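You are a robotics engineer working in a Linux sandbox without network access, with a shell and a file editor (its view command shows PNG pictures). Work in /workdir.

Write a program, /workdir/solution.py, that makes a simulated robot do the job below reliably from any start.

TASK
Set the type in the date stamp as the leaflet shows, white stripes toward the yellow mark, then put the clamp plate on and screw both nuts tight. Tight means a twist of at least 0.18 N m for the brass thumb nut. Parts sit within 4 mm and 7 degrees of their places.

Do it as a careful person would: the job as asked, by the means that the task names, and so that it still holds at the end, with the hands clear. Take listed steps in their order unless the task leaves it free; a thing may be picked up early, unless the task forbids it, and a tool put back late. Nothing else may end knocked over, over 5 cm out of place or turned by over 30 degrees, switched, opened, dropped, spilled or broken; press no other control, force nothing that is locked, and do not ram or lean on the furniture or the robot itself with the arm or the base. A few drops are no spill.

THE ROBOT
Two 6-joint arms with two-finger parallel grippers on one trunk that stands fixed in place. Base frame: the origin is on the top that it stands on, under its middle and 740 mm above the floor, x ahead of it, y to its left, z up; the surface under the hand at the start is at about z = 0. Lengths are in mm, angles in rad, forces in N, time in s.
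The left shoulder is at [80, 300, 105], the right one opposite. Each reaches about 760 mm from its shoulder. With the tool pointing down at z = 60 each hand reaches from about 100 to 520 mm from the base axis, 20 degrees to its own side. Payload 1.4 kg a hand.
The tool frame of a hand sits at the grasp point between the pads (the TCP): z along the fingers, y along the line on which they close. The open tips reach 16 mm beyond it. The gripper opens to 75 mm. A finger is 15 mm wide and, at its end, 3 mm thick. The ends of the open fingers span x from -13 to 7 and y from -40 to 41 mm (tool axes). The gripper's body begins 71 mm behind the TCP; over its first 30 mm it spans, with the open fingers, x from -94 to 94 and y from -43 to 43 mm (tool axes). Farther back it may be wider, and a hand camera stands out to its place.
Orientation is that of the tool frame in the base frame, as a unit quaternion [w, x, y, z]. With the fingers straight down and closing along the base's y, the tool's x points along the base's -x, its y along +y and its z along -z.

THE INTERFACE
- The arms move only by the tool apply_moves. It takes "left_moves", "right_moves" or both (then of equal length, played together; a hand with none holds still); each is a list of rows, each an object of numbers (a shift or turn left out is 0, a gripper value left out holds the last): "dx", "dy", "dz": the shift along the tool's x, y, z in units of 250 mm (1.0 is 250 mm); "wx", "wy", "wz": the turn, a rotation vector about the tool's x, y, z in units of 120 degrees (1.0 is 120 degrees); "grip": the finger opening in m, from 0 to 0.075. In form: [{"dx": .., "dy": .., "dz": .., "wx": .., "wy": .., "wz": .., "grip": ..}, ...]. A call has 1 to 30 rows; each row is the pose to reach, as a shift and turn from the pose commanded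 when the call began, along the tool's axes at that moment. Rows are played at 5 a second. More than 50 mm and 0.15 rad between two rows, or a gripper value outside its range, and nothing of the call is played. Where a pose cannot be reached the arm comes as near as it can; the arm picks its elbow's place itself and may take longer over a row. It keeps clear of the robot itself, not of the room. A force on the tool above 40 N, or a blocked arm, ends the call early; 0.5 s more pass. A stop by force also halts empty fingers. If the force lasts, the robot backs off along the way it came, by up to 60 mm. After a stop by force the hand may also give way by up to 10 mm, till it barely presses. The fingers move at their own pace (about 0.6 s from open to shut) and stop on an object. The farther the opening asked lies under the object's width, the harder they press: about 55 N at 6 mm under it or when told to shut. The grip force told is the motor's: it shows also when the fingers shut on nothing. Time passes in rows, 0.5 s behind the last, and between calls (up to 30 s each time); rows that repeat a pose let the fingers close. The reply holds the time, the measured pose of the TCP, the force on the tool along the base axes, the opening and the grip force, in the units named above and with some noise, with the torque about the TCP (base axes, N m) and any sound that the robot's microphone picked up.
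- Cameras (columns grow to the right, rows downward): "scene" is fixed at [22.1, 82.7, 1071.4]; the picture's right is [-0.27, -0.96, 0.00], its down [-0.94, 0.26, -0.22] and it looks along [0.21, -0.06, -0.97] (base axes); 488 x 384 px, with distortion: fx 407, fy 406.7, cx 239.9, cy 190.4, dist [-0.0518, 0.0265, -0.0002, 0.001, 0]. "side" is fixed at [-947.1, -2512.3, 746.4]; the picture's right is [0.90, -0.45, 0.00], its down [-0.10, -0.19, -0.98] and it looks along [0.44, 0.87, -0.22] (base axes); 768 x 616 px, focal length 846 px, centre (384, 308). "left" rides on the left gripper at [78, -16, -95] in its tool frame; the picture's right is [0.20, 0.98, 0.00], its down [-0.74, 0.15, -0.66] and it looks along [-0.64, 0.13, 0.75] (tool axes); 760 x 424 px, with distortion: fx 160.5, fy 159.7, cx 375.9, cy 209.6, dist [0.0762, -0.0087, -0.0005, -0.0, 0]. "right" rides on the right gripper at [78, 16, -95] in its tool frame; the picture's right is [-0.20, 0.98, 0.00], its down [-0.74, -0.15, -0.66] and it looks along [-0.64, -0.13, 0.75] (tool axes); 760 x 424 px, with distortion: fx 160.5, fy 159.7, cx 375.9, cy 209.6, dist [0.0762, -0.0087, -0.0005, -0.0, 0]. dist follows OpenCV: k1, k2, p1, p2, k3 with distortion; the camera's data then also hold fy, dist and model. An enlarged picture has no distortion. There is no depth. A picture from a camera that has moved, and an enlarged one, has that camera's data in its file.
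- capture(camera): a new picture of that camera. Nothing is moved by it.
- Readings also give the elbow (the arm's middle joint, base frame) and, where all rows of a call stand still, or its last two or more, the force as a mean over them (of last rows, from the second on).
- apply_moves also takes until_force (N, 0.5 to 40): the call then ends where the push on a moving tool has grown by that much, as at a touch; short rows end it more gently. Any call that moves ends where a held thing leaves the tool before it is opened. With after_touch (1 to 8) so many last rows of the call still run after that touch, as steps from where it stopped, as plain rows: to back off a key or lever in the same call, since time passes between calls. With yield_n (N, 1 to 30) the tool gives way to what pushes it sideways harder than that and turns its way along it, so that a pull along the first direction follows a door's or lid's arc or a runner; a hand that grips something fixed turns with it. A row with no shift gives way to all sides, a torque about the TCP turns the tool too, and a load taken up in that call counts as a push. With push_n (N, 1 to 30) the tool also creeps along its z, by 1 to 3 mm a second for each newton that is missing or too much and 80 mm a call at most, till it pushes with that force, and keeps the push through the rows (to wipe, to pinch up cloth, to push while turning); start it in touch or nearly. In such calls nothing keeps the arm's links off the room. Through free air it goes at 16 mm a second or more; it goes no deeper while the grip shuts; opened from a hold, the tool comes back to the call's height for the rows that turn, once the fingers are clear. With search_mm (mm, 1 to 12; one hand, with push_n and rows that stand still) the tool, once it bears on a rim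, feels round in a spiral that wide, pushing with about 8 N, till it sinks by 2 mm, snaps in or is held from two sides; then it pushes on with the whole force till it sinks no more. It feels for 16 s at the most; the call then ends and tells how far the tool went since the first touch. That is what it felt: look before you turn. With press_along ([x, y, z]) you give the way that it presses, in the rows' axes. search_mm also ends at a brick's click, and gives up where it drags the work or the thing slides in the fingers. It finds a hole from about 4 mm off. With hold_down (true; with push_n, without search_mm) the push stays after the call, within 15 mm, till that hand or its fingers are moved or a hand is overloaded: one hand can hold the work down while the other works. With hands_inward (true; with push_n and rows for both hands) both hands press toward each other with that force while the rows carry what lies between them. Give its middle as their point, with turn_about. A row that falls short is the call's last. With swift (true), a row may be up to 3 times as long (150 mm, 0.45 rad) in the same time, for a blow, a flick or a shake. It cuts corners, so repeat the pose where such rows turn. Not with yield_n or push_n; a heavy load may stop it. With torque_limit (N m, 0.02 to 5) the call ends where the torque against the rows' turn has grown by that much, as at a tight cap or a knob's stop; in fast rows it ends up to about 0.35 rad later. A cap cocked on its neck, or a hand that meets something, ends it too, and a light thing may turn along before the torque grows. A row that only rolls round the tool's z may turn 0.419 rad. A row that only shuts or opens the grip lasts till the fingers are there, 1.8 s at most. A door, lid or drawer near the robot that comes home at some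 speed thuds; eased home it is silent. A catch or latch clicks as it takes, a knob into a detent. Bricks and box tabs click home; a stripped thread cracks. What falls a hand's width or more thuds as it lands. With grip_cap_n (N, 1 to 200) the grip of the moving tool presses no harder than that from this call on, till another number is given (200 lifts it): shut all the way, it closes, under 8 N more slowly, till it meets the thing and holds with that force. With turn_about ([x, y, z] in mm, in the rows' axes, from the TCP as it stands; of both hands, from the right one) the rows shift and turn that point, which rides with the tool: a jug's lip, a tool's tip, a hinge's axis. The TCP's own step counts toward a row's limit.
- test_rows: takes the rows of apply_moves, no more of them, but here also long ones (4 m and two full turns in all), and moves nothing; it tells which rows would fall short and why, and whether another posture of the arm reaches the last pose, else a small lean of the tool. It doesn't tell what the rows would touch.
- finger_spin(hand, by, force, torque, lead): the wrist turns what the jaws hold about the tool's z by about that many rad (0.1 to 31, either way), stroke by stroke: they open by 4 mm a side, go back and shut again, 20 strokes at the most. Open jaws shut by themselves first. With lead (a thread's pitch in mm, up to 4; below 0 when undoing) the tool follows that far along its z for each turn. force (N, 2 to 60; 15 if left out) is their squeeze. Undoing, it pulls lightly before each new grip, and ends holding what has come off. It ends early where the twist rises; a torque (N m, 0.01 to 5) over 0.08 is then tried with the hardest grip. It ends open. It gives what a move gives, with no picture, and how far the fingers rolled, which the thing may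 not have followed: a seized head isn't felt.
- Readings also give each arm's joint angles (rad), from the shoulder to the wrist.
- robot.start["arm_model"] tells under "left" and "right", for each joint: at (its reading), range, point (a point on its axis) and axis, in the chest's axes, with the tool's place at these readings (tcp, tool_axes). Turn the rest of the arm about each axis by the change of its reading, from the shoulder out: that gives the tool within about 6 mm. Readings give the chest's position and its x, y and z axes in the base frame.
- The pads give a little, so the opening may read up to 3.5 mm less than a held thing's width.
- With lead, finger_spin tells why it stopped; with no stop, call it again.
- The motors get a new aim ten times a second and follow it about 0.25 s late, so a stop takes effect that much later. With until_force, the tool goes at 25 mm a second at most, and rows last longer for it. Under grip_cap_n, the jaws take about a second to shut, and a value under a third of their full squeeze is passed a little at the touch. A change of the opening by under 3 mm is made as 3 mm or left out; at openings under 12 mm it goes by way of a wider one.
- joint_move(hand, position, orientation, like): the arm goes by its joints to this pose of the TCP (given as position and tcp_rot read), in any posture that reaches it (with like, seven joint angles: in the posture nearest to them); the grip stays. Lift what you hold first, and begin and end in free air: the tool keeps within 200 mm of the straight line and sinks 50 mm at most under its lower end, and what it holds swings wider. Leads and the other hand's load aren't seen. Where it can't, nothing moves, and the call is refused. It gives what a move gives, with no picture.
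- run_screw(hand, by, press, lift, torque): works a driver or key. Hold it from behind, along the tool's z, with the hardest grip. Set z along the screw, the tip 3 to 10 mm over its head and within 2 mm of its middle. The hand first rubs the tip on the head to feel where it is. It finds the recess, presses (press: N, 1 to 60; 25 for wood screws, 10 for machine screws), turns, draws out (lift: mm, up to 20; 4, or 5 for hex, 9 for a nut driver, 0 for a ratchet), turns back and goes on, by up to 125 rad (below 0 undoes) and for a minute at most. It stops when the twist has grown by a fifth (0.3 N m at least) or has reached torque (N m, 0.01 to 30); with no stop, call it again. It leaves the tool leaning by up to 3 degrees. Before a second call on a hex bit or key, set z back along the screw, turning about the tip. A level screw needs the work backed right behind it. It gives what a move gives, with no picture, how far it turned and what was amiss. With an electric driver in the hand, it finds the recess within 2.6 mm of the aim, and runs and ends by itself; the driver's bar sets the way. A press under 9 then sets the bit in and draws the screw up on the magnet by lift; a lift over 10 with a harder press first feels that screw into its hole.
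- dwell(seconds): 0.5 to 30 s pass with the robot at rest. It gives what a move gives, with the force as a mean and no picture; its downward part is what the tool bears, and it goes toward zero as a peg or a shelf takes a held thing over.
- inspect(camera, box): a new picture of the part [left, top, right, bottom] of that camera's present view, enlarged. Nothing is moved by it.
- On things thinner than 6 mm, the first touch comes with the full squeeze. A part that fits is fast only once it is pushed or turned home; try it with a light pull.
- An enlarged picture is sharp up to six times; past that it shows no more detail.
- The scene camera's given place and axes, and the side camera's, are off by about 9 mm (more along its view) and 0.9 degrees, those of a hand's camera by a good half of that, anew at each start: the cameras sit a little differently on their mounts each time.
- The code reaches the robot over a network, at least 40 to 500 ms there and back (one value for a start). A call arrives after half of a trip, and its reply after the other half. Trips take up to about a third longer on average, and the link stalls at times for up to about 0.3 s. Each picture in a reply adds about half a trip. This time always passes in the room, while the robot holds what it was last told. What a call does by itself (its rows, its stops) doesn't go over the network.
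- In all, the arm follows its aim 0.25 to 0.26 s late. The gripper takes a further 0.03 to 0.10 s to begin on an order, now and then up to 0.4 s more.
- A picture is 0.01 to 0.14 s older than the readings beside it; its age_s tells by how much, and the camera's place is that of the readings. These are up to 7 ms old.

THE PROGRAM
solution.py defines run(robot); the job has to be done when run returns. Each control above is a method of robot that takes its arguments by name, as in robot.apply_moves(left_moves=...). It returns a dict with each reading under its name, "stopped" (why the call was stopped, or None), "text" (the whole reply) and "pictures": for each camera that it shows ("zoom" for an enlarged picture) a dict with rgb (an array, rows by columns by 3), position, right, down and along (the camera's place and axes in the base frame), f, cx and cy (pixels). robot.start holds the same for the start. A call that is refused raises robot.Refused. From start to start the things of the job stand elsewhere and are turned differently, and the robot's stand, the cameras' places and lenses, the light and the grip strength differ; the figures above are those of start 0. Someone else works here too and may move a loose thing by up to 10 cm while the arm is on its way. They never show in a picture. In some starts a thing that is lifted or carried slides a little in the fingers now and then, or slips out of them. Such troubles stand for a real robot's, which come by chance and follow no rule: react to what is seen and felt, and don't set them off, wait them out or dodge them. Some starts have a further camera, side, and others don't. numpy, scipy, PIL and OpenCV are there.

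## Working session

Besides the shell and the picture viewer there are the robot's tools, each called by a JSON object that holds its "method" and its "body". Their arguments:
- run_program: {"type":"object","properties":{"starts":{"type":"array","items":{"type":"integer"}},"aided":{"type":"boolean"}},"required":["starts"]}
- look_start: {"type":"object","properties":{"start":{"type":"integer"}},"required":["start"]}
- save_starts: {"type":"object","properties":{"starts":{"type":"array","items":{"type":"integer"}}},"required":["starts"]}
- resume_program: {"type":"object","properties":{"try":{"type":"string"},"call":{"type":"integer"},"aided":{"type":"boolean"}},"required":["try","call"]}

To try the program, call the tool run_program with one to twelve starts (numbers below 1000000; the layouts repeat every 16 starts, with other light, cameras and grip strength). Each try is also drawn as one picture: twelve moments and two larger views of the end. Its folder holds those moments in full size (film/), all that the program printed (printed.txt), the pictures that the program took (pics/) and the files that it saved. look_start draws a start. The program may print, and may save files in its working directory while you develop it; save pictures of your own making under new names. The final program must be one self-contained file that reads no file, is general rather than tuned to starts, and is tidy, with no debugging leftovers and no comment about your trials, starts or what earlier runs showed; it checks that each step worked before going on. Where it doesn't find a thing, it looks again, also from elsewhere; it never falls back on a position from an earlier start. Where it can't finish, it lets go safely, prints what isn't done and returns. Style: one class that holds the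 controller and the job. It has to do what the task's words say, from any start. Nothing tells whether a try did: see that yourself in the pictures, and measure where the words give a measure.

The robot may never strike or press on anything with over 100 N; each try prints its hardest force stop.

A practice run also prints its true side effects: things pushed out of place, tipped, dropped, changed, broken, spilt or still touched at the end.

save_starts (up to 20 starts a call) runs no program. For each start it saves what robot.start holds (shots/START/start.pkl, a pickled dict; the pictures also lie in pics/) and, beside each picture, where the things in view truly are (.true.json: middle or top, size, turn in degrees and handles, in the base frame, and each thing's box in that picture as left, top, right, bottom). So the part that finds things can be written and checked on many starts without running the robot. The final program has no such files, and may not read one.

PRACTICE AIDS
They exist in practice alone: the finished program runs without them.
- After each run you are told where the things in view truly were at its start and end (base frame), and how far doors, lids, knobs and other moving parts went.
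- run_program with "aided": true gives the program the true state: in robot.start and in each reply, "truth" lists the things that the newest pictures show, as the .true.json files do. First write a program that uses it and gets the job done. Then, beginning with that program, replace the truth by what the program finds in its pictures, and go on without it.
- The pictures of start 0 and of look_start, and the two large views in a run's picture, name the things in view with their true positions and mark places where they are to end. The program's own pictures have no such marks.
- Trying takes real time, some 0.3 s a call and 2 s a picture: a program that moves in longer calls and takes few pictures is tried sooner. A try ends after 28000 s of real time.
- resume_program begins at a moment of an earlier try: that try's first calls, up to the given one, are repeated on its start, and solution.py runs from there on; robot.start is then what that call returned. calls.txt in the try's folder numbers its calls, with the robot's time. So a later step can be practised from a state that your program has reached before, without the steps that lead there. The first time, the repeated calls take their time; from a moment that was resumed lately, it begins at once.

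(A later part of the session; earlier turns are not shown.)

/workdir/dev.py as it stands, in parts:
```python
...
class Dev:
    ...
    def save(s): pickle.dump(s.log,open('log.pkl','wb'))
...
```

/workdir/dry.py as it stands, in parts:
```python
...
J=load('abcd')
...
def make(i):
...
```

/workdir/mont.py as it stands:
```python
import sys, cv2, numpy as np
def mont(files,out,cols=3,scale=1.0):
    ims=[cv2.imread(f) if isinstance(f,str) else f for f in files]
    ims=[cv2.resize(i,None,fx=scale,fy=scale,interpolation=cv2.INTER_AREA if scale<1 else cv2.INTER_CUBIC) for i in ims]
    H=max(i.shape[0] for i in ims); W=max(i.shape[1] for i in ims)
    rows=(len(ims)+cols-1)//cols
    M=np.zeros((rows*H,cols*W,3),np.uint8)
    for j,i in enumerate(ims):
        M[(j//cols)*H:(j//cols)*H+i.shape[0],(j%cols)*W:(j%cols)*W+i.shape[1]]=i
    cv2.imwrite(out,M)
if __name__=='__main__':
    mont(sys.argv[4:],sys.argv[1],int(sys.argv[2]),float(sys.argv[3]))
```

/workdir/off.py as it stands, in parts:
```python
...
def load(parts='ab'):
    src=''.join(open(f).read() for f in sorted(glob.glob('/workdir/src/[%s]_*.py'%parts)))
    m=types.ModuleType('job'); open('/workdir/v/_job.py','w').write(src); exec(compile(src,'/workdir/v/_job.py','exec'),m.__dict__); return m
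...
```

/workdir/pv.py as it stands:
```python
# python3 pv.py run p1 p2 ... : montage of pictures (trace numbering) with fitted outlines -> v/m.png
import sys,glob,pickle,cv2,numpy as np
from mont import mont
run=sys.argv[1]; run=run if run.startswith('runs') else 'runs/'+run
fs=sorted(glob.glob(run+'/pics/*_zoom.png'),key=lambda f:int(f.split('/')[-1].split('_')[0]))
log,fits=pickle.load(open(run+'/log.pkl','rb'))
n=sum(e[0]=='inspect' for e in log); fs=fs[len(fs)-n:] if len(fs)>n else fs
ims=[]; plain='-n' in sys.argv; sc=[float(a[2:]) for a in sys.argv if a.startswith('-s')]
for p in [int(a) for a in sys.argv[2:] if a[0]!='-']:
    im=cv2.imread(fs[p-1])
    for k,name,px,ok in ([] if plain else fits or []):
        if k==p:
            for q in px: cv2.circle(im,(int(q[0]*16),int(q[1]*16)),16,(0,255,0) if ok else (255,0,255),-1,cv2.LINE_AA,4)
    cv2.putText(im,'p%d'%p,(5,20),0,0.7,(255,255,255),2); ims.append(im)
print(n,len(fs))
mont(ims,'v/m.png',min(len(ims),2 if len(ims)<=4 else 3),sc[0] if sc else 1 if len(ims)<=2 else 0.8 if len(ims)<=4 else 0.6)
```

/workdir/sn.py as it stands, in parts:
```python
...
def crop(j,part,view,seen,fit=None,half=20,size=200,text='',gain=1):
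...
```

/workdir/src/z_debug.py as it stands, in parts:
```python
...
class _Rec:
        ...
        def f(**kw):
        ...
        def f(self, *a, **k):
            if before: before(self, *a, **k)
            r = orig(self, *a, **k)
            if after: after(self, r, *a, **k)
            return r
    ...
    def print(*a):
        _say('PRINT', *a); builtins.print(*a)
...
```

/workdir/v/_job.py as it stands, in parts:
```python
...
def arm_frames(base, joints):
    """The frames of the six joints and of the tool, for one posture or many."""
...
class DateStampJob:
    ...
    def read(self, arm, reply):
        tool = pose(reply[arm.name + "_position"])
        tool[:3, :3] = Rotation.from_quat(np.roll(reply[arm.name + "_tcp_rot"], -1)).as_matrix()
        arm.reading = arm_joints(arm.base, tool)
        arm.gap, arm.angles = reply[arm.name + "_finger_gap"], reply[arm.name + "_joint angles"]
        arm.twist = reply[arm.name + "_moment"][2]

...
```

```bash
cd /workdir; ls runs/038_start99/film; python3 - <<'E'
from PIL import Image
import glob
fs=sorted(glob.glob('/workdir/runs/038_start99/film/*'))
a=Image.open(fs[5]).crop((260,80,580,330)).resize((640,500),Image.LANCZOS)
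s=Image.open('/workdir/shots/3/pics/000_scene.png'); print(s.size)
b=s.crop((100,170,420,384)).resize((748,500),Image.LANCZOS)
m=Image.new('RGB',(1388,500)); m.paste(a,(0,0)); m.paste(b,(640,0)); m.save('/workdir/v/m.png')
E
```

```text
00_0s.png
01_36s.png
02_85s.png
03_123s.png
04_172s.png
05_271s.png
06_381s.png
07_587s.png
08_690s.png
09_811s.png
10_1000s.png
11_1147s.png
(488, 384)
```

View /workdir/v/m.png

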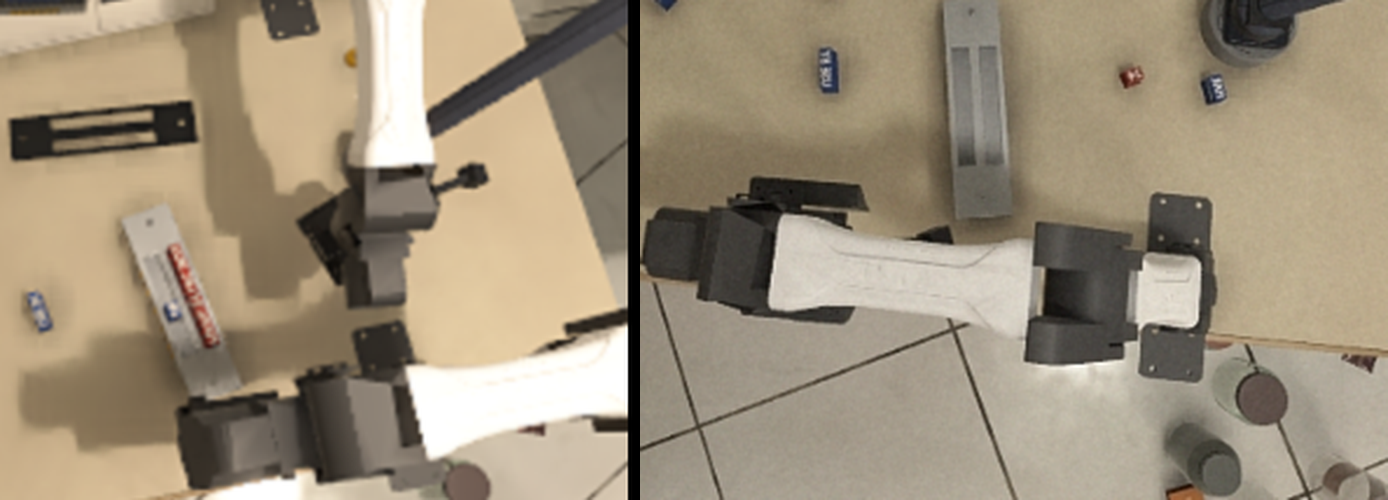

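```bash
cd /workdir; cat > t41.py <<'E'
from dry import *
np.set_printoptions(linewidth=200,precision=1,suppress=True)
log=pickle.load(open('runs/038_start99/log.pkl','rb'))[0]
j,R=make(3); a=j.arms[0]; print(np.degrees([a.lowest,a.highest]))
for k in (284,291,292,302,303,304):
    r=log[k][2]
    F=np.array(r['left_contact_force']); M=np.array(r['left_moment'])*1000; p=np.array(r['left_position'])
    j.read(a,r); T=J.arm_frames(a.base,a.reading)
    tau=[ (f[:3,:3]@ax)@(M+np.cross(p-f[:3,3],F))/1000 for f,(_,ax) in zip(T,J.LINKS)]
    print(k,p,'q',np.degrees(a.reading),'tau',np.round(tau,2).tolist(), r['text'][-150:].split('\n')[-1][:100])
E
python3 t41.py; python3 pv.py 038_start99 123 125 128 129 -s0.7 -n
```

```text
[[-173.   -88.   -61.9  -88.   -88.  -118. ]
 [ 148.   118.    85.    88.    88.   118. ]]
284 [70.8 78.4 55. ] q [-130.1   -6.3   58.9   43.6   47.    79.5] tau [-0.4, -0.15, -0.37, -0.08, -0.12, 0.02] chest axes: [[1.0, 0.0, 0.0], [0.0, 1.0, 0.0], [0.0, 0.0, 1.0]]
291 [90.7 64.1 40.6] q [-122.7   -6.1   63.8   29.7   48.2   92. ] tau [-2.28, -2.27, -2.17, -0.09, -0.65, 0.2] stops so far: 1, the hardest at 40 N
292 [91.3 61.6 39.5] q [-122.1   -6.1   64.3   28.    48.2   94.1] tau [-2.75, -3.68, -2.5, 0.46, -0.55, 0.26] stops so far: 1, the hardest at 40 N
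302 [90.7 63.4 40.4] q [-122.6   -6.2   64.1   28.9   48.3   92. ] tau [-1.38, -1.3, -1.47, -0.04, -0.27, 0.12] stops so far: 2, the hardest at 40 N
303 [91.4 60.7 39.2] q [-121.9   -6.2   64.5   27.3   48.2   94.5] tau [-1.96, -3.54, -2.23, 0.55, -0.58, 0.13] stops so far: 2, the hardest at 40 N
304 [94.3 63.7 40.3] q [-121.7   -6.7   64.7   28.5   48.4   94.7] tau [-2.38, -4.01, -2.46, 0.63, -0.22, 0.27] stops so far: 2, the hardest at 40 N
247 247
```

```bash
cd /workdir; awk '$1>=285 && $1<=304' runs/038_start99/trace.txt | grep "follow left" | cut -c1-200
```

```text
 285 p123  329.6     follow left [87.7 88.  54.2] err [-0.8  0.3 -1.7] mrad [  1.   9.  -6.   5. -11.  -2.] [1 1 1 0 1 1] gap 27.3 F [-2.0, 0.7, 0.9] M 0.04
 288 p124  333.2     follow left [103.1  75.2  92.4] err [ 0.1 -0.8  2.4] mrad [  4.   6. -16.  20.  -2.   4.] [1 0 0 1 1 1] gap 27.3 F [-0.4, -0.4, -1.7] M 0.0
 290 p124  335.6     follow left [89.4 88.6 55.6] err [ 1.   0.8 -0.5] mrad [ 3. -5.  5. -2. -2.  4.] [0 1 1 0 1 0] gap 27.3 F [1.3, -1.2, 1.2] M -0.06
 292 p125  337.4     follow left [105.7  75.2  37.8] err [-4.  -0.6  4.9] mrad [-17. -16. -17.  46.  -4.   2.] [1 1 1 0 1 1] gap 27.3 F [-7.4, 6.9, 13.2] M -0.75
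 294 p125  340.6     follow left [115.3  75.2  79. ] err [  9.    2.5 -11. ] mrad [ 35.  16.  44. -72.   7.  10.] [1 0 0 1 1 1] gap 27.3 F [-0.3, 0.2, -2.7] M -0.01
 296 p125  342.9     follow left [89.  88.8 55. ] err [ 0.6  1.  -1.1] mrad [ 1.  7. -1.  4. -3. -5.] [0 1 1 1 0 0] gap 27.3 F [1.7, -1.5, 0.3] M -0.07
 299 p126  346.5     follow left [105.6  79.2  91. ] err [ 0.8 -0.4  1. ] mrad [ 5. -3. -3.  3.  0. 11.] [1 0 0 1 1 1] gap 27.3 F [0.2, -0.6, -3.4] M -0.01
 301 p126  348.8     follow left [89.5 87.8 55.6] err [ 1.1 -0.  -0.5] mrad [ 6. -5.  4. -6. -2. 11.] [0 1 1 0 0 0] gap 27.3 F [1.0, -1.6, 2.4] M -0.01
 303 p127  350.5     follow left [105.7  74.5  37.5] err [-4.1 -1.3  4.5] mrad [-15. -18. -13.  32.  -3.   2.] [1 1 1 0 1 1] gap 27.3 F [-5.4, 3.7, 8.1] M -0.22
 304 p127  352.2     follow left [106.4  71.8  36.1] err [-6.6 -2.1 10.1] mrad [-25. -42. -26.  73.  -4.  13.] [1 1 1 0 1 1] gap 26.9 F [-5.0, 11.9, 22.8] M -1.14
```

```bash
cd /workdir; ls; wc src/*.py; cat src/d_job.py
```

```text
__pycache__
build.py
d1.txt
d2.txt
d3.txt
dev.py
dry.py
dry2.py
dryall.sh
e1.py
e2.py
e3.py
e4.py
e5.py
ev.py
hooks
kin1.py
lagdata.py
lay.py
m1.py
m2.py
m3.py
mont.py
off.py
pics
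pv.py
rep.py
replay.py
rf.py
runs
shots
sn.py
snap
solution.py
src
start0
t1.py
t10.py
t11.py
t12.py
t13.py
t14.py
t15.py
t16.py
t17.py
t18.py
t19.py
t2.py
t20.py
t21.py
t22.py
t23.py
t24.py
t25.py
t26.py
t27.py
t28.py
t29.py
t3.py
t30.py
t31.py
t32.py
t33.py
t34.py
t35.py
t36.py
t37.py
t38.py
t39.py
t4.py
t40.py
t41.py
t5.py
t6.py
t7.py
t8.py
t9.py
tb.sh
tips.py
tr.sh
v
   348   2459  16996 src/a_math.py
   661   4282  38115 src/b_see.py
   389   2539  22357 src/c_move.py
   557   3126  28452 src/d_job.py
   111    748   6683 src/z_debug.py
  2066  13154 112603 total

    # --------------------------------------------------------------------------- surveying

    def missing(self):
        return [part for part in self.parts if not part.known]

    def search(self):
        """Look for the missing parts from above and from the hands, moving the arms between looks."""
        swings = [(), (0, 0), (1.1, -0.5), (-0.5, 1.1)]
        for attempt in range(32):
            if attempt < len(swings) or attempt % 4 == 0:
                choice = swings[attempt] if attempt < len(swings) else self.random.uniform(-0.8, 1.3, 2)
                for arm, swing in zip(self.arms, choice):
                    self.park(arm, swing)
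                names = ["scene"] + [arm.name for arm in self.arms] * (attempt > 1)
            else:
                names = [self.roam(self.arms[attempt % 2])]
            for name in names:
                self.discover(name)
                if not self.missing():
                    return
        raise LookupError("not found: " + ", ".join(part.name for part in self.missing()))

    def roam(self, arm):
        """Point a hand's camera at some stretch of the table; gives the camera's name."""
        spots = arm.base[:3, 3] * (1, 1, 0) + self.random.uniform((0, -350, 0), (550, 350, 0), (12, 3))
        probes = [Record(parent=None, local=pose(spot), shape=self.nuts[0].shape) for spot in spots]
        try:
            self.travel(arm, self.viewpoint([arm], probes, np.ones(len(probes))).posture)
        except RuntimeError:
            self.recover(arm)
        return arm.name

    def unread(self, parts):
        """The parts of which it isn't known yet which way their mark faces."""
        return [part for part in parts if part.shape.mark and part.facing < 1 + (part is self.holder)]

    def visit(self, arms, parts, gap=None, count=4):
        """Look at some parts from the side with a hand's camera, the unread ones above all."""
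        unread = self.unread(parts)
        stand = self.viewpoint(arms, parts, np.array([1 if part in unread else 0.25 for part in parts]))
        self.travel(stand.arm, stand.posture, gap)
        if gap is not None:
            stand.arm.checked += self.find_fingertips(stand.arm)
            self.register(stand.arm.name)
        chosen = [part for k, part in enumerate(stand.parts) if part in unread or k < count]
        for part in sorted(chosen, key=lambda part: part.shape.radius > 50):
            self.look(stand.arm.name, part)
        return stand.arm

    def calibrate(self, arm):
        """Learn how a hand's camera sits and how its joints read, from a few looks round."""
        arm.checked = 0
        for _ in range(5):
            if arm.checked < 2:
                self.visit([arm], self.loose(), (75, 20)[arm.checked])
        self.park(arm)

    def survey(self):
        """Find everything, and learn the errors of cameras and joints by looking from several sides."""
        if self.find_leaflet(self.photo("scene")) < 0.68:
            for arm in self.arms:
                self.regain(arm)
                self.follow(arm, [FOLDED - 0.8 * arm.side * np.eye(6)[0]])
            self.find_leaflet(self.photo("scene"))
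        self.map_room()
        self.search()
        self.map_room()
        for arm in self.arms:
            self.calibrate(arm)
        self.map_room()

    def locate(self, part):
        """Make sure that it is known where all parts are, and how this one and the holder face."""
        for attempt in range(7):
            if self.missing():
                self.search()
            unread = self.unread([part, self.holder])
            if not unread:
                return
            self.visit(self.arms, self.unread(self.loose()) if attempt == 0 else unread, count=0)
            if attempt % 3 == 2:
                for lost in self.unread([part, self.holder]):
                    lost.known = False
        raise RuntimeError(f"can't tell which way the {unread[0].name} faces")

    # --------------------------------------------------------------------------- handling

    def approach(self, part, grasp, gap):
        """Bring the open hand to where it stands back from a part, and follow the part by sight."""
        arm, back = grasp.arm, pose(-42 * Z)
        for _ in range(3):
            self.travel(arm, self.reach(arm, self.where(part) @ grasp.tool @ back), gap)
            offset = between(self.where(arm), self.sight(arm, part) @ grasp.tool @ back)
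            if norm(offset[3:]) > 0.5 or norm(offset[:3]) > 25:
                raise RuntimeError(f"the {part.name} has been moved")
            if norm(offset[:2]) < 6 and norm(offset[3:]) < 0.1:
                break

    def sight(self, arm, part):
        """A part's pose after one more look at it."""
        if not self.look(arm.name, part):
            part.known = False
            raise RuntimeError(f"the {part.name} isn't where it was")
        if self.unread([part]):
            raise RuntimeError(f"the {part.name} has been moved")
        return self.where(part)

    def pick(self, part, grasp):
        """Take a part with the planned grasp and lift it."""
        arm, target = grasp.arm, self.where(part) @ grasp.tool
        part.failures.append((arm.name, target))
        goal = self.reach(arm, target)
        gaps = grasp.width + np.array([16, 12, 8])
        rooms = [self.clearance(arm, goal, gap, [part], alone=True) for gap in gaps]
        gap = gaps[np.argmax(np.minimum(rooms, min(max(rooms), 1) - 1e-3))]
        if self.where(self.partner(arm))[2, 3] < 130:
            self.park(self.partner(arm))
        self.make_way(arm, [goal])
        self.approach(part, grasp, gap)
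        self.glide(arm, self.where(part) @ grasp.tool @ pose(-27 * Z), pace=8)
        target = self.sight(arm, part) @ grasp.tool
        if norm(between(self.where(arm), target)[:2]) > 12:
            raise RuntimeError(f"the {part.name} has been moved")
        if self.clearance(arm, self.reach(arm, target), gap - 2, [part]) < -2:
            raise RuntimeError(f"there is no room to take the {part.name}")
        self.settle(arm, target @ pose(-26 * Z), (gap - grasp.width) / 6)
        self.glide(arm, target @ pose(-9 * Z), pace=14)
        self.glide(arm, target, pace=5)
        self.settle(arm, target, 2.5)
        self.grip(arm, 0)
        if not -4.5 < arm.gap - grasp.width < 2.5:
            self.grip(arm, gap)
            self.loosen(part, (4, 4, 0, 0, 0, 0.2))
            part.upset = True
            raise RuntimeError(f"the {part.name} wasn't gripped as planned")
        self.take_hold(arm, part)
        self.glide(arm, pose(6 * Z) @ target @ pose(-2 * Z), pace=5, free=False)
        self.glide(arm, pose(4 * Z) @ target @ pose(-38 * Z), pace=16)
        self.check_hold(arm)
        part.failures.pop()

    def take_hold(self, arm, part):
        """The pads centre what they grip and turn it square to the closing line."""
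        local = inv(self.where(arm)) @ self.where(part)
        closing = local[1, :3]
        axis = unit(closing * (1, 1, 0)) if part in self.nuts else np.rint(closing)
        centre = carry(local, [part.shape.centre])[0] * (1, 0, 1)
        local = pose(centre) @ pose(turn=np.cross(local[:3, :3] @ axis, Y)) @ pose(-local[:3, 3]) @ local
        self.attach(part, arm, self.where(arm) @ local @ pose(-part.shape.centre), (1.5, 0.5, 1.5, 0.01, 0.03, 0.01))
        arm.held, arm.width, arm.doubts = part, arm.gap, 0

    def check_hold(self, arm):
        """See how the part sits in the fingers now: it may have slid."""
        part = arm.held
        if arm.gap > arm.width - 4:
            view = self.close_up(arm.name, part)
            for slide in (0.5, 4):
                self.loosen(part, slide * np.array([1, 0.1, 1, 0.003, 0.03, 0.003]))
                if self.track(part, view):
                    arm.doubts = 0
                    return
        arm.doubts += 1
        raise RuntimeError(f"the {part.name} isn't in the fingers as it should be")

    def release(self, arm, parent, place, deviations, gap):
        self.grip(arm, gap)
        self.attach(arm.held, parent, place, deviations)
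        arm.held = None

    def set_down(self, arm, place, check=True):
        """Put the held part on the table."""
        part = arm.held
        self.travel(arm, self.reach(arm, pose(4 * Z) @ place @ inv(part.local) @ pose(-38 * Z)))
        if check:
            self.check_hold(arm)
        target = place @ inv(part.local)
        self.glide(arm, pose(3 * Z) @ target @ pose(-5 * Z), pace=14)
        self.glide(arm, pose(-0.7 * Z) @ target, pace=4, free=False)
        self.release(arm, None, place, (2, 2, 0.4, 0.004, 0.004, 0.04), arm.width + 13)
        self.glide(arm, target @ pose(-42 * Z), pace=14)

    def lay_aside(self, arm):
        """Put the held part on a free stretch of the table, upright or else tilted as it is held."""
        part = arm.held
        tilted = self.where(part).copy()
        tilted[:3, 3] = 0
        tilted[2, 3] = part.shape.rounding - carry(tilted, part.shape.corners)[:, 2].min()
        for rest in (SAME, tilted, pose(12 * Z) @ tilted):
            places = self.relay_places(part, [rest])
            costs, twins = self.grasp_costs(arm, part, places, [Record(tool=inv(part.local), width=arm.gap)])
            if np.isfinite(costs).any():
                best = costs.argmin()
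                self.set_down(arm, places[best] @ part.shape.twins[twins[best, 0]], check=False)
                return self.lose(part)
        raise RuntimeError(f"there is no place to put the {part.name} down")

    def lose(self, part):
        """Note that a part has to be searched for, and may have tumbled."""
        part.known, part.parent, part.upset = False, None, True
        if part is self.plate:
            part.shape = plate_shape()

    def shoving_tools(self, part, way):
        """Costs and poses for shut fingers that move a part this way: from behind, or pressed on its top."""
        corners = carry(self.where(part), part.shape.corners)
        centre = carry(self.where(part), [part.shape.centre])[0]
        behind = centre * (1, 1, 0) + way * (((corners - centre) @ way).min() - 5)
        options = []
        for lean in np.radians([0, 25, -25, 40, -40, 50, -50, 56, -56, 61, -61]):
            height = 3 + 10 * np.cos(lean) + 3 * abs(np.sin(lean))
            options.append((lean ** 2, pose(behind + height * Z, np.arctan2(way[1], way[0]) * Z)
                            @ pose(turn=(np.pi + lean) * X) @ pose((-5, 0, -6))))
        for spin, lean in itertools.product(spins(8), np.radians([0, 25, 40])):
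            options.append((lean ** 2 + (3 if part.shoves % 3 < 2 else -3),
                            pose(centre * (1, 1, 2) - 4 * Z) @ spin @ pose(turn=(np.pi - lean) * Y) @ pose(-16 * Z)))
        return map(np.array, zip(*options))

    def plan_shove(self, part):
        """An arm, its tool's pose and a shift that bring a part to where it can be gripped, or nearer."""
        place = self.where(part)
        shifts = np.vstack([ring(distance, 0, 32) for distance in (45, 75, 105)])
        places = np.array([pose(shift) @ place for shift in shifts])
        distances = np.min([norm((np.r_[places, [place]] - arm.base)[:, :2, 3], axis=1) for arm in self.arms], 0)
        gains = distances[-1] - np.maximum(distances[:-1], 450)
        costs = np.where(gains > 15, 8 - gains / 25, np.inf)
        for arm in self.arms:
            costs = np.minimum(costs, self.grasp_costs(arm, part, places, part.shape.grasps)[0].min(1))
        costs += norm(shifts, axis=1) / 200
        for share in (0.3, 0.65, 1):
            points = carry(place, part.shape.point[::4]) + share * shifts[:, None]
            costs[self.room(points, np.zeros(points.shape[1]), [part]) < 2] = np.inf
        best = Record(cost=np.inf)
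        for k, arm in itertools.product(np.argsort(costs)[:np.isfinite(costs).sum()], self.arms):
            extra, tools = self.shoving_tools(part, unit(shifts[k]))
            stages = [tools @ pose(-42 * Z), *(pose(share * shifts[k]) @ tools for share in (0, 0.5, 1))]
            postures = arm_joints(arm.base, np.array(stages))
            fit = (self.leeway(arm, postures).min(0) > 0.05) & (costs[k] + extra < best.cost)
            if fit.any():
                fit[fit] = self.clearance(arm, postures[:, fit], 0, [part], alone=True).min(0) > 1.5
            if fit.any():
                choice = np.where(fit, extra, np.inf).argmin()
                best = Record(cost=costs[k] + extra[choice], arm=arm, tool=tools[choice], shift=shifts[k])
        if best.cost == np.inf:
            raise RuntimeError(f"no way to handle the {part.name} was found")
        return best.arm, best.tool, best.shift

    def shove(self, part):
        """Where no grasp is to be had, move a part over the table to a better place."""
        arm, tool, shift = self.plan_shove(part)
        place = self.where(part)
        part.shoves += 1
        self.make_way(arm, [self.reach(arm, pose(shift) @ tool)])
        self.travel(arm, self.reach(arm, tool @ pose(-42 * Z)), 0)
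        tool = pose((self.sight(arm, part) - place)[:3, 3]) @ tool
        self.settle(arm, tool @ pose(-36 * Z), 1.5)
        self.glide(arm, tool @ pose(-12 * Z), pace=8)
        self.glide(arm, tool, pace=4, free=False)
        part.known = False
        self.glide(arm, pose(shift) @ tool, pace=5, free=False)
        self.rise(arm, 50)

    def look_at_holder(self, arm, insist=True):
        seen = self.follow_holder(arm.name, 0.3) or self.follow_holder(arm.name, 2)
        if insist and not seen:
            self.holder.known = False
            raise RuntimeError("the holder isn't where it was")
        return seen

    def miss(self, part, seat):
        """How a part lies off its seat: shift and turn along the holder's axes."""
        offset = between(self.where(self.holder) @ seat, self.where(part))
        return np.r_[seat[:3, :3] @ offset[:3], seat[:3, :3] @ offset[3:]]

    def over(self, arm, seat, x=0, y=0, z=0, yaw=0):
        """The tool's pose with the held part that far off its seat, along the holder's axes."""
        return self.where(self.holder) @ pose((x, y, z)) @ seat @ pose(turn=yaw * Z) @ inv(arm.held.local)

    def hover(self, arm, seat, offsets):
        """Bring the held part to the first of these offsets from its seat where the holder shows."""
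        offsets = np.array([*offsets, (0, 0, 42)])
        postures = arm_joints(arm.base, np.array([self.over(arm, seat, *offset) for offset in offsets]))
        usable = [k for k, posture in enumerate(postures) if self.leeway(arm, posture) > 0.015
                  and self.clearance(arm, posture, arm.gap, alone=True) > -2]
        for k in usable:
            self.travel(arm, postures[k])
            if self.look_at_holder(arm, insist=k == usable[-1]):
                self.check_hold(arm)
                return offsets[k]
        raise RuntimeError(f"there is no room to bring the {arm.held.name} over its place")

    def lower(self, arm, seat, heights, sweeps):
        """Lower the held part by stages; where it rests on an edge, rub it to and fro till it sinks."""
        for height in heights:
            self.glide(arm, self.over(arm, seat, z=height), pace=3, free=False)
            for sweep in [*sweeps, None]:
                miss = self.miss(arm.held, seat)
                if miss[2] < max(height, 0) + 2.2:
                    break
                if sweep is None:
                    return False
                if norm(miss[:2]) > 1.5:
                    self.glide(arm, self.over(arm, seat, *miss[:2], miss[2] + 3), pace=3, free=False)
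                    self.settle(arm, self.over(arm, seat, z=miss[2] + 3))
                x, y, yaw = np.array(sweep) * np.copysign(1, -miss[[0, 1, 5]] @ sweep)
                tools = [self.over(arm, seat, k * x, k * y, height, k * yaw) for k in (0, 1, -1, 0)]
                self.follow(arm, self.reach(arm, np.array(tools)), pace=1.5, free=False)
        return True

    def leave_on_holder(self, arm, seat, gap):
        part = arm.held
        play = (1, 0.5, 1, 0.02, 0.02, 0.02) if part in self.blocks else (0.6, 0.6, 0.4, 0.002, 0.002, 0.005)
        self.release(arm, self.holder, self.where(self.holder) @ seat, play, gap)
        self.rise(arm, 40)
        self.look_at_holder(arm)
        if part is not self.plate:
            self.look(arm.name, part)

    def insert_block(self, arm, seat):
        """Bring a block down beside its neighbour, move it up to it, and lower it into the slot."""
        outward = 7 * np.sign(seat[0, 3] - self.blocks[0].places[0][0, 3])
        depth = HOLDER_TOP - SLOT_FLOOR
        self.hover(arm, seat, [(outward, 0, 44), (outward, 0, 38)])
        self.glide(arm, self.over(arm, seat, x=outward, z=26), pace=8)
        if self.miss(arm.held, seat)[2] < 30:
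            self.glide(arm, self.over(arm, seat, z=depth + 3), pace=4)
            self.look_at_holder(arm)
            self.settle(arm, self.over(arm, seat, z=depth + 3))
            if self.lower(arm, seat, (depth - 5.5, -1), [(0, 5, 0), (4, 0, 0), (0, 7, 0.04)]):
                return self.leave_on_holder(arm, seat, arm.width + 10)
        raise RuntimeError(f"the {arm.held.name} doesn't go into its slot")

    def fit_plate(self, arm, seat):
        """The plate hides the holder, so it comes in from the side that leaves the camera a view."""
        aside = arm.side * np.sign((seat @ inv(arm.held.local))[1, 1])
        aside = self.hover(arm, seat, [(0, y * aside, 44) for y in (40, -50, 60, -65, 25, -35)])[1]
        self.glide(arm, self.over(arm, seat, y=aside / 5, z=33), pace=8)
        self.look(arm.name, self.holder)
        self.glide(arm, self.over(arm, seat, z=29), pace=3)
        self.settle(arm, self.over(arm, seat, z=29), 0.5)
        sweeps = [(0, 3, 0), (3, 0, 0), (0, 0, 0.025), (0, 6, 0), (6, 0, 0)]
        if not self.lower(arm, seat, (18, 11, -1), sweeps):
            raise RuntimeError("the clamp plate doesn't go down over the type and the studs")
        self.plate.shape = plate_shape(seated=True)
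        self.leave_on_holder(arm, seat, 72)

    def widest_stroke(self, arms, place, grasps):
        """An arm, and its tool's poses on a nut at this place, that turn it far clockwise in one go."""
        best = Record(merit=0)
        spare = [self.holder, self.plate, *self.nuts]
        for arm, grasp in itertools.product(arms, grasps):
            tools = inv(spins(52)) @ grasp
            postures = arm_joints(arm.base, np.array([SAME, pose(36 * Z)])[:, None] @ place @ tools)
            free = self.leeway(arm, postures) > 0.07
            if free.any():
                free[free] = self.clearance(arm, postures[free], 38, spare, loaded=False, alone=True) > 1
            lengths = [np.argmin(np.roll(free[0], -first)) for first in range(52)] * free[1]
            first = np.argmax(lengths)
            merit = lengths[first] * grasp[2, 2] ** 8
            if merit > best.merit:
                best = Record(merit=merit, arm=arm, tools=np.roll(tools, -first, 0)[:lengths[first]])
        if best.merit == 0 or len(best.tools) < 5:
            raise RuntimeError("there is no room to turn a nut")
        self.make_way(best.arm, arm_joints(best.arm.base, place @ best.tools[::5]))
        return best.arm, best.tools

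    def turn_nut(self, arm, nut, tools, press):
        """One stroke, with a light push, in small steps once the nut bears; tells whether it is tight."""
        place = self.where(nut) if nut.parent is self.holder else self.where(arm) @ inv(tools[0])
        sinking = np.array([pose(-(press + THREAD_PITCH * k / 52) * Z) for k in range(len(tools))])
        postures = self.subdivide(arm, self.reach(arm, sinking @ place @ tools), 50, 0.045)
        done = 0
        for _ in postures:
            careful = nut.small_steps > 0
            last = min(done + (1 if careful else 42), len(postures) - 1)
            if last == done:
                break
            if self.follow(arm, postures[last:done:-3][::-1], free=False, torque_limit=1 if careful else 0.25):
                gain = arm.twist - np.median(nut.idle_twists)
                if gain > NUT_TWIST:
                    return True
                done, nut.small_steps = last, 8 if gain > 0.15 else nut.small_steps - 1
                if nut.small_steps < 0:
                    nut.idle_twists.append(arm.twist)
            elif careful:
                raise RuntimeError(f"the {arm.name} arm was stopped while turning {nut.name}")
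            else:
                done, nut.small_steps = norm(postures - self.posture(arm), axis=1).argmin(), 8
        return False

    def start_nut(self, arm, seat):
        """Set a nut on its stud and give it a first turn; a light pull shows that the thread took."""
        nut = arm.held
        place = self.where(self.holder) @ pose(THREAD_LENGTH * Z) @ seat
        tools = self.widest_stroke([arm], place, [inv(nut.local)])[1]
        seat = seat @ tools[0] @ nut.local
        stud = Record(name="stud", parent=self.holder, local=pose(seat[:3, 3] * (1, 1, 0)), state=None,
                      known=True, shape=stud_shape())
        back = -(seat @ inv(nut.local))[:3, 2]
        offset = self.hover(arm, seat, [44 * back])
        self.loosen(self.holder, (1, 1, 0, 0, 0, 0))
        if not self.look(arm.name, stud):
            raise RuntimeError("the stud isn't where it should be")
        self.glide(arm, self.over(arm, seat, *0.8 * offset), pace=6)
        self.look(arm.name, stud)
        self.glide(arm, self.over(arm, seat, z=13), pace=4)
        self.settle(arm, self.over(arm, seat, z=13), 0.5)
        self.lower(arm, seat, [THREAD_LENGTH - 1], [(0, 3, 0), (3, 0, 0)])
        nut.idle_twists, nut.small_steps = [0.1], 0
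        try:
            self.turn_nut(arm, nut, tools[:27], 1.5)
        except RuntimeError as trouble:
            print(f"The first turn ended early: {trouble}.")
        low = self.where(arm)
        self.rise(arm, 6)
        if self.where(arm)[2, 3] > low[2, 3] + 3.5:
            raise RuntimeError(f"{nut.name} didn't take the thread")
        self.glide(arm, low, pace=3, free=False)
        self.leave_on_holder(arm, pose((THREAD_LENGTH - 0.5) * Z) @ seat, 38)

    def look_at_nut(self, arm, nut):
        self.loosen(self.holder, (0.7, 0.7, 0, 0, 0, 0.007))
        self.loosen(nut, (0, 0, 0.4, 0, 0, 0))
        if not self.look(arm.name, nut):
            raise RuntimeError(f"{nut.name} isn't seen on its stud")

    def tighten(self, nut):
        """Turn a nut down stroke by stroke until it bears on the plate with the twist asked."""
        arm, tools = self.widest_stroke(self.arms, self.where(nut),
                                        [pose(Z) @ grasp.tool for grasp in nut.shape.grasps])
        self.travel(arm, self.reach(arm, pose(36 * Z) @ self.where(nut) @ tools[0]), 38)
        self.look_at_holder(arm)
        self.look_at_nut(arm, nut)
        self.glide(arm, self.where(nut) @ tools[0], pace=6)
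        for _ in range(8 * 52 // (len(tools) - 1)):
            self.grip(arm, 0)
            if not 22 < arm.gap < 28:
                raise RuntimeError(f"{nut.name} wasn't gripped as planned")
            tight = self.turn_nut(arm, nut, tools, 0.5)
            self.grip(arm, 38)
            self.regain(arm)
            done = np.argmin([norm(between(self.where(arm), self.where(nut) @ tool)[3:]) for tool in tools])
            nut.local = pose(-THREAD_PITCH * done / 52 * Z) @ nut.local
            if tight:
                break
            self.follow(arm, self.reach(arm, self.where(nut) @ tools[done::-1]))
            self.look_at_nut(arm, nut)
        self.rise(arm, 36)
        self.look_at_holder(arm)
        self.look_at_nut(arm, nut)
        if not tight or nut.local[2, 3] > HOLDER_TOP + PLATE_THICKNESS + 2.5:
            raise RuntimeError(f"{nut.name} doesn't come down tight on the plate")
        self.tight.append(nut)

    def done(self, part):
        if part in self.nuts:
            return part in self.tight
        if not part.known or part.parent is not self.holder:
            return False
        misses = [self.miss(part, part.places[0] @ twin) for twin in part.shape.twins]
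        return any(norm(miss[:3]) < 3.3 and norm(miss[3:]) < 0.1 for miss in misses)

    def recover(self, arm):
        """After a mishap: get clear, and find out whether the hand still holds its part."""
        if arm.held is not None and arm.gap < arm.width - 4:
            self.lose(arm.held)
            arm.held = None
        if arm.held is None and 3 < arm.gap < 66 and self.where(arm)[2, 3] < 85:
            self.grip(arm, arm.gap + 6)
        if self.where(arm)[2, 3] < 85:
            self.rise(arm, 90 - self.where(arm)[2, 3])
        self.regain(arm)

    def install(self, part):
        """Bring a part to its seat on the holder, whatever it takes."""
        troubles = 0
        for _ in range(20):
            try:
                if troubles:
                    for arm in self.arms:
                        self.recover(arm)
                if self.done(part):
                    return
                if part in self.nuts and part.parent is self.holder:
                    self.tighten(part)
                    continue
                self.locate(part)
                move, arm = self.plan(part), part.parent
                if arm in self.arms and (move is None or arm.doubts > 1):
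                    self.lay_aside(arm)
                elif move is None:
                    self.shove(part)
                elif arm not in self.arms:
                    self.pick(part, move)
                elif not move.seated:
                    self.set_down(arm, move.place)
                else:
                    part.failures.append((arm.name, self.over(arm, move.place)))
                    (self.insert_block if part in self.blocks else
                     self.fit_plate if part is self.plate else self.start_nut)(arm, move.place)
            except RuntimeError as trouble:
                print(f"Trouble: {trouble}.")
                troubles += 1
                if troubles > 8:
                    break
        raise RuntimeError(f"the {part.name} isn't in its place")

    def set_type(self):
        """Set all blocks, and see that each still stands in its place before the plate covers them."""
        for _ in range(3):
            for block in self.blocks:
                self.install(block)
            verdicts = dict.fromkeys(range(len(self.blocks)))
            for _ in range(3):
                unseen = [k for k, verdict in verdicts.items() if not verdict]
                if unseen:
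                    stand = self.viewpoint(self.arms, [self.blocks[k] for k in unseen], np.ones(len(unseen)))
                    self.travel(stand.arm, stand.posture)
                    if self.follow_holder(stand.arm.name, 0.3):
                        view = self.close_up(stand.arm.name, self.holder)
                        verdicts.update({k: verdict for k in unseen
                                         if (verdict := self.fills(self.blocks[k], view)) is not None})
            for k, verdict in verdicts.items():
                if verdict is not None and not verdict:
                    self.lose(self.blocks[k])
            if all(self.done(block) for block in self.blocks):
                return
        raise RuntimeError("the type doesn't stay in its place")

    def withdraw(self, arm):
        """Put down what the hand still holds, and fold the arm away."""
        for _ in range(4):
            try:
                self.recover(arm)
                if arm.held is not None:
                    self.lay_aside(arm)
                return self.park(arm)
            except RuntimeError as trouble:
                print(f"Trouble: {trouble}.")
        print(f"The {arm.name} arm isn't folded away.")

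    def run(self):
        try:
            self.survey()
            self.set_type()
            for part in (self.plate, *self.nuts):
                self.install(part)
        except (RuntimeError, LookupError) as trouble:
            print(f"Giving up: {trouble}.")
        for arm in self.arms:
            self.withdraw(arm)
        left = [part.name for part in self.parts[1:] if not self.done(part)]
        print("Not done: " + ", ".join(left) + "." if left else "The type is set and both nuts are tight.")


def run(robot):
    DateStampJob(robot).run()
```

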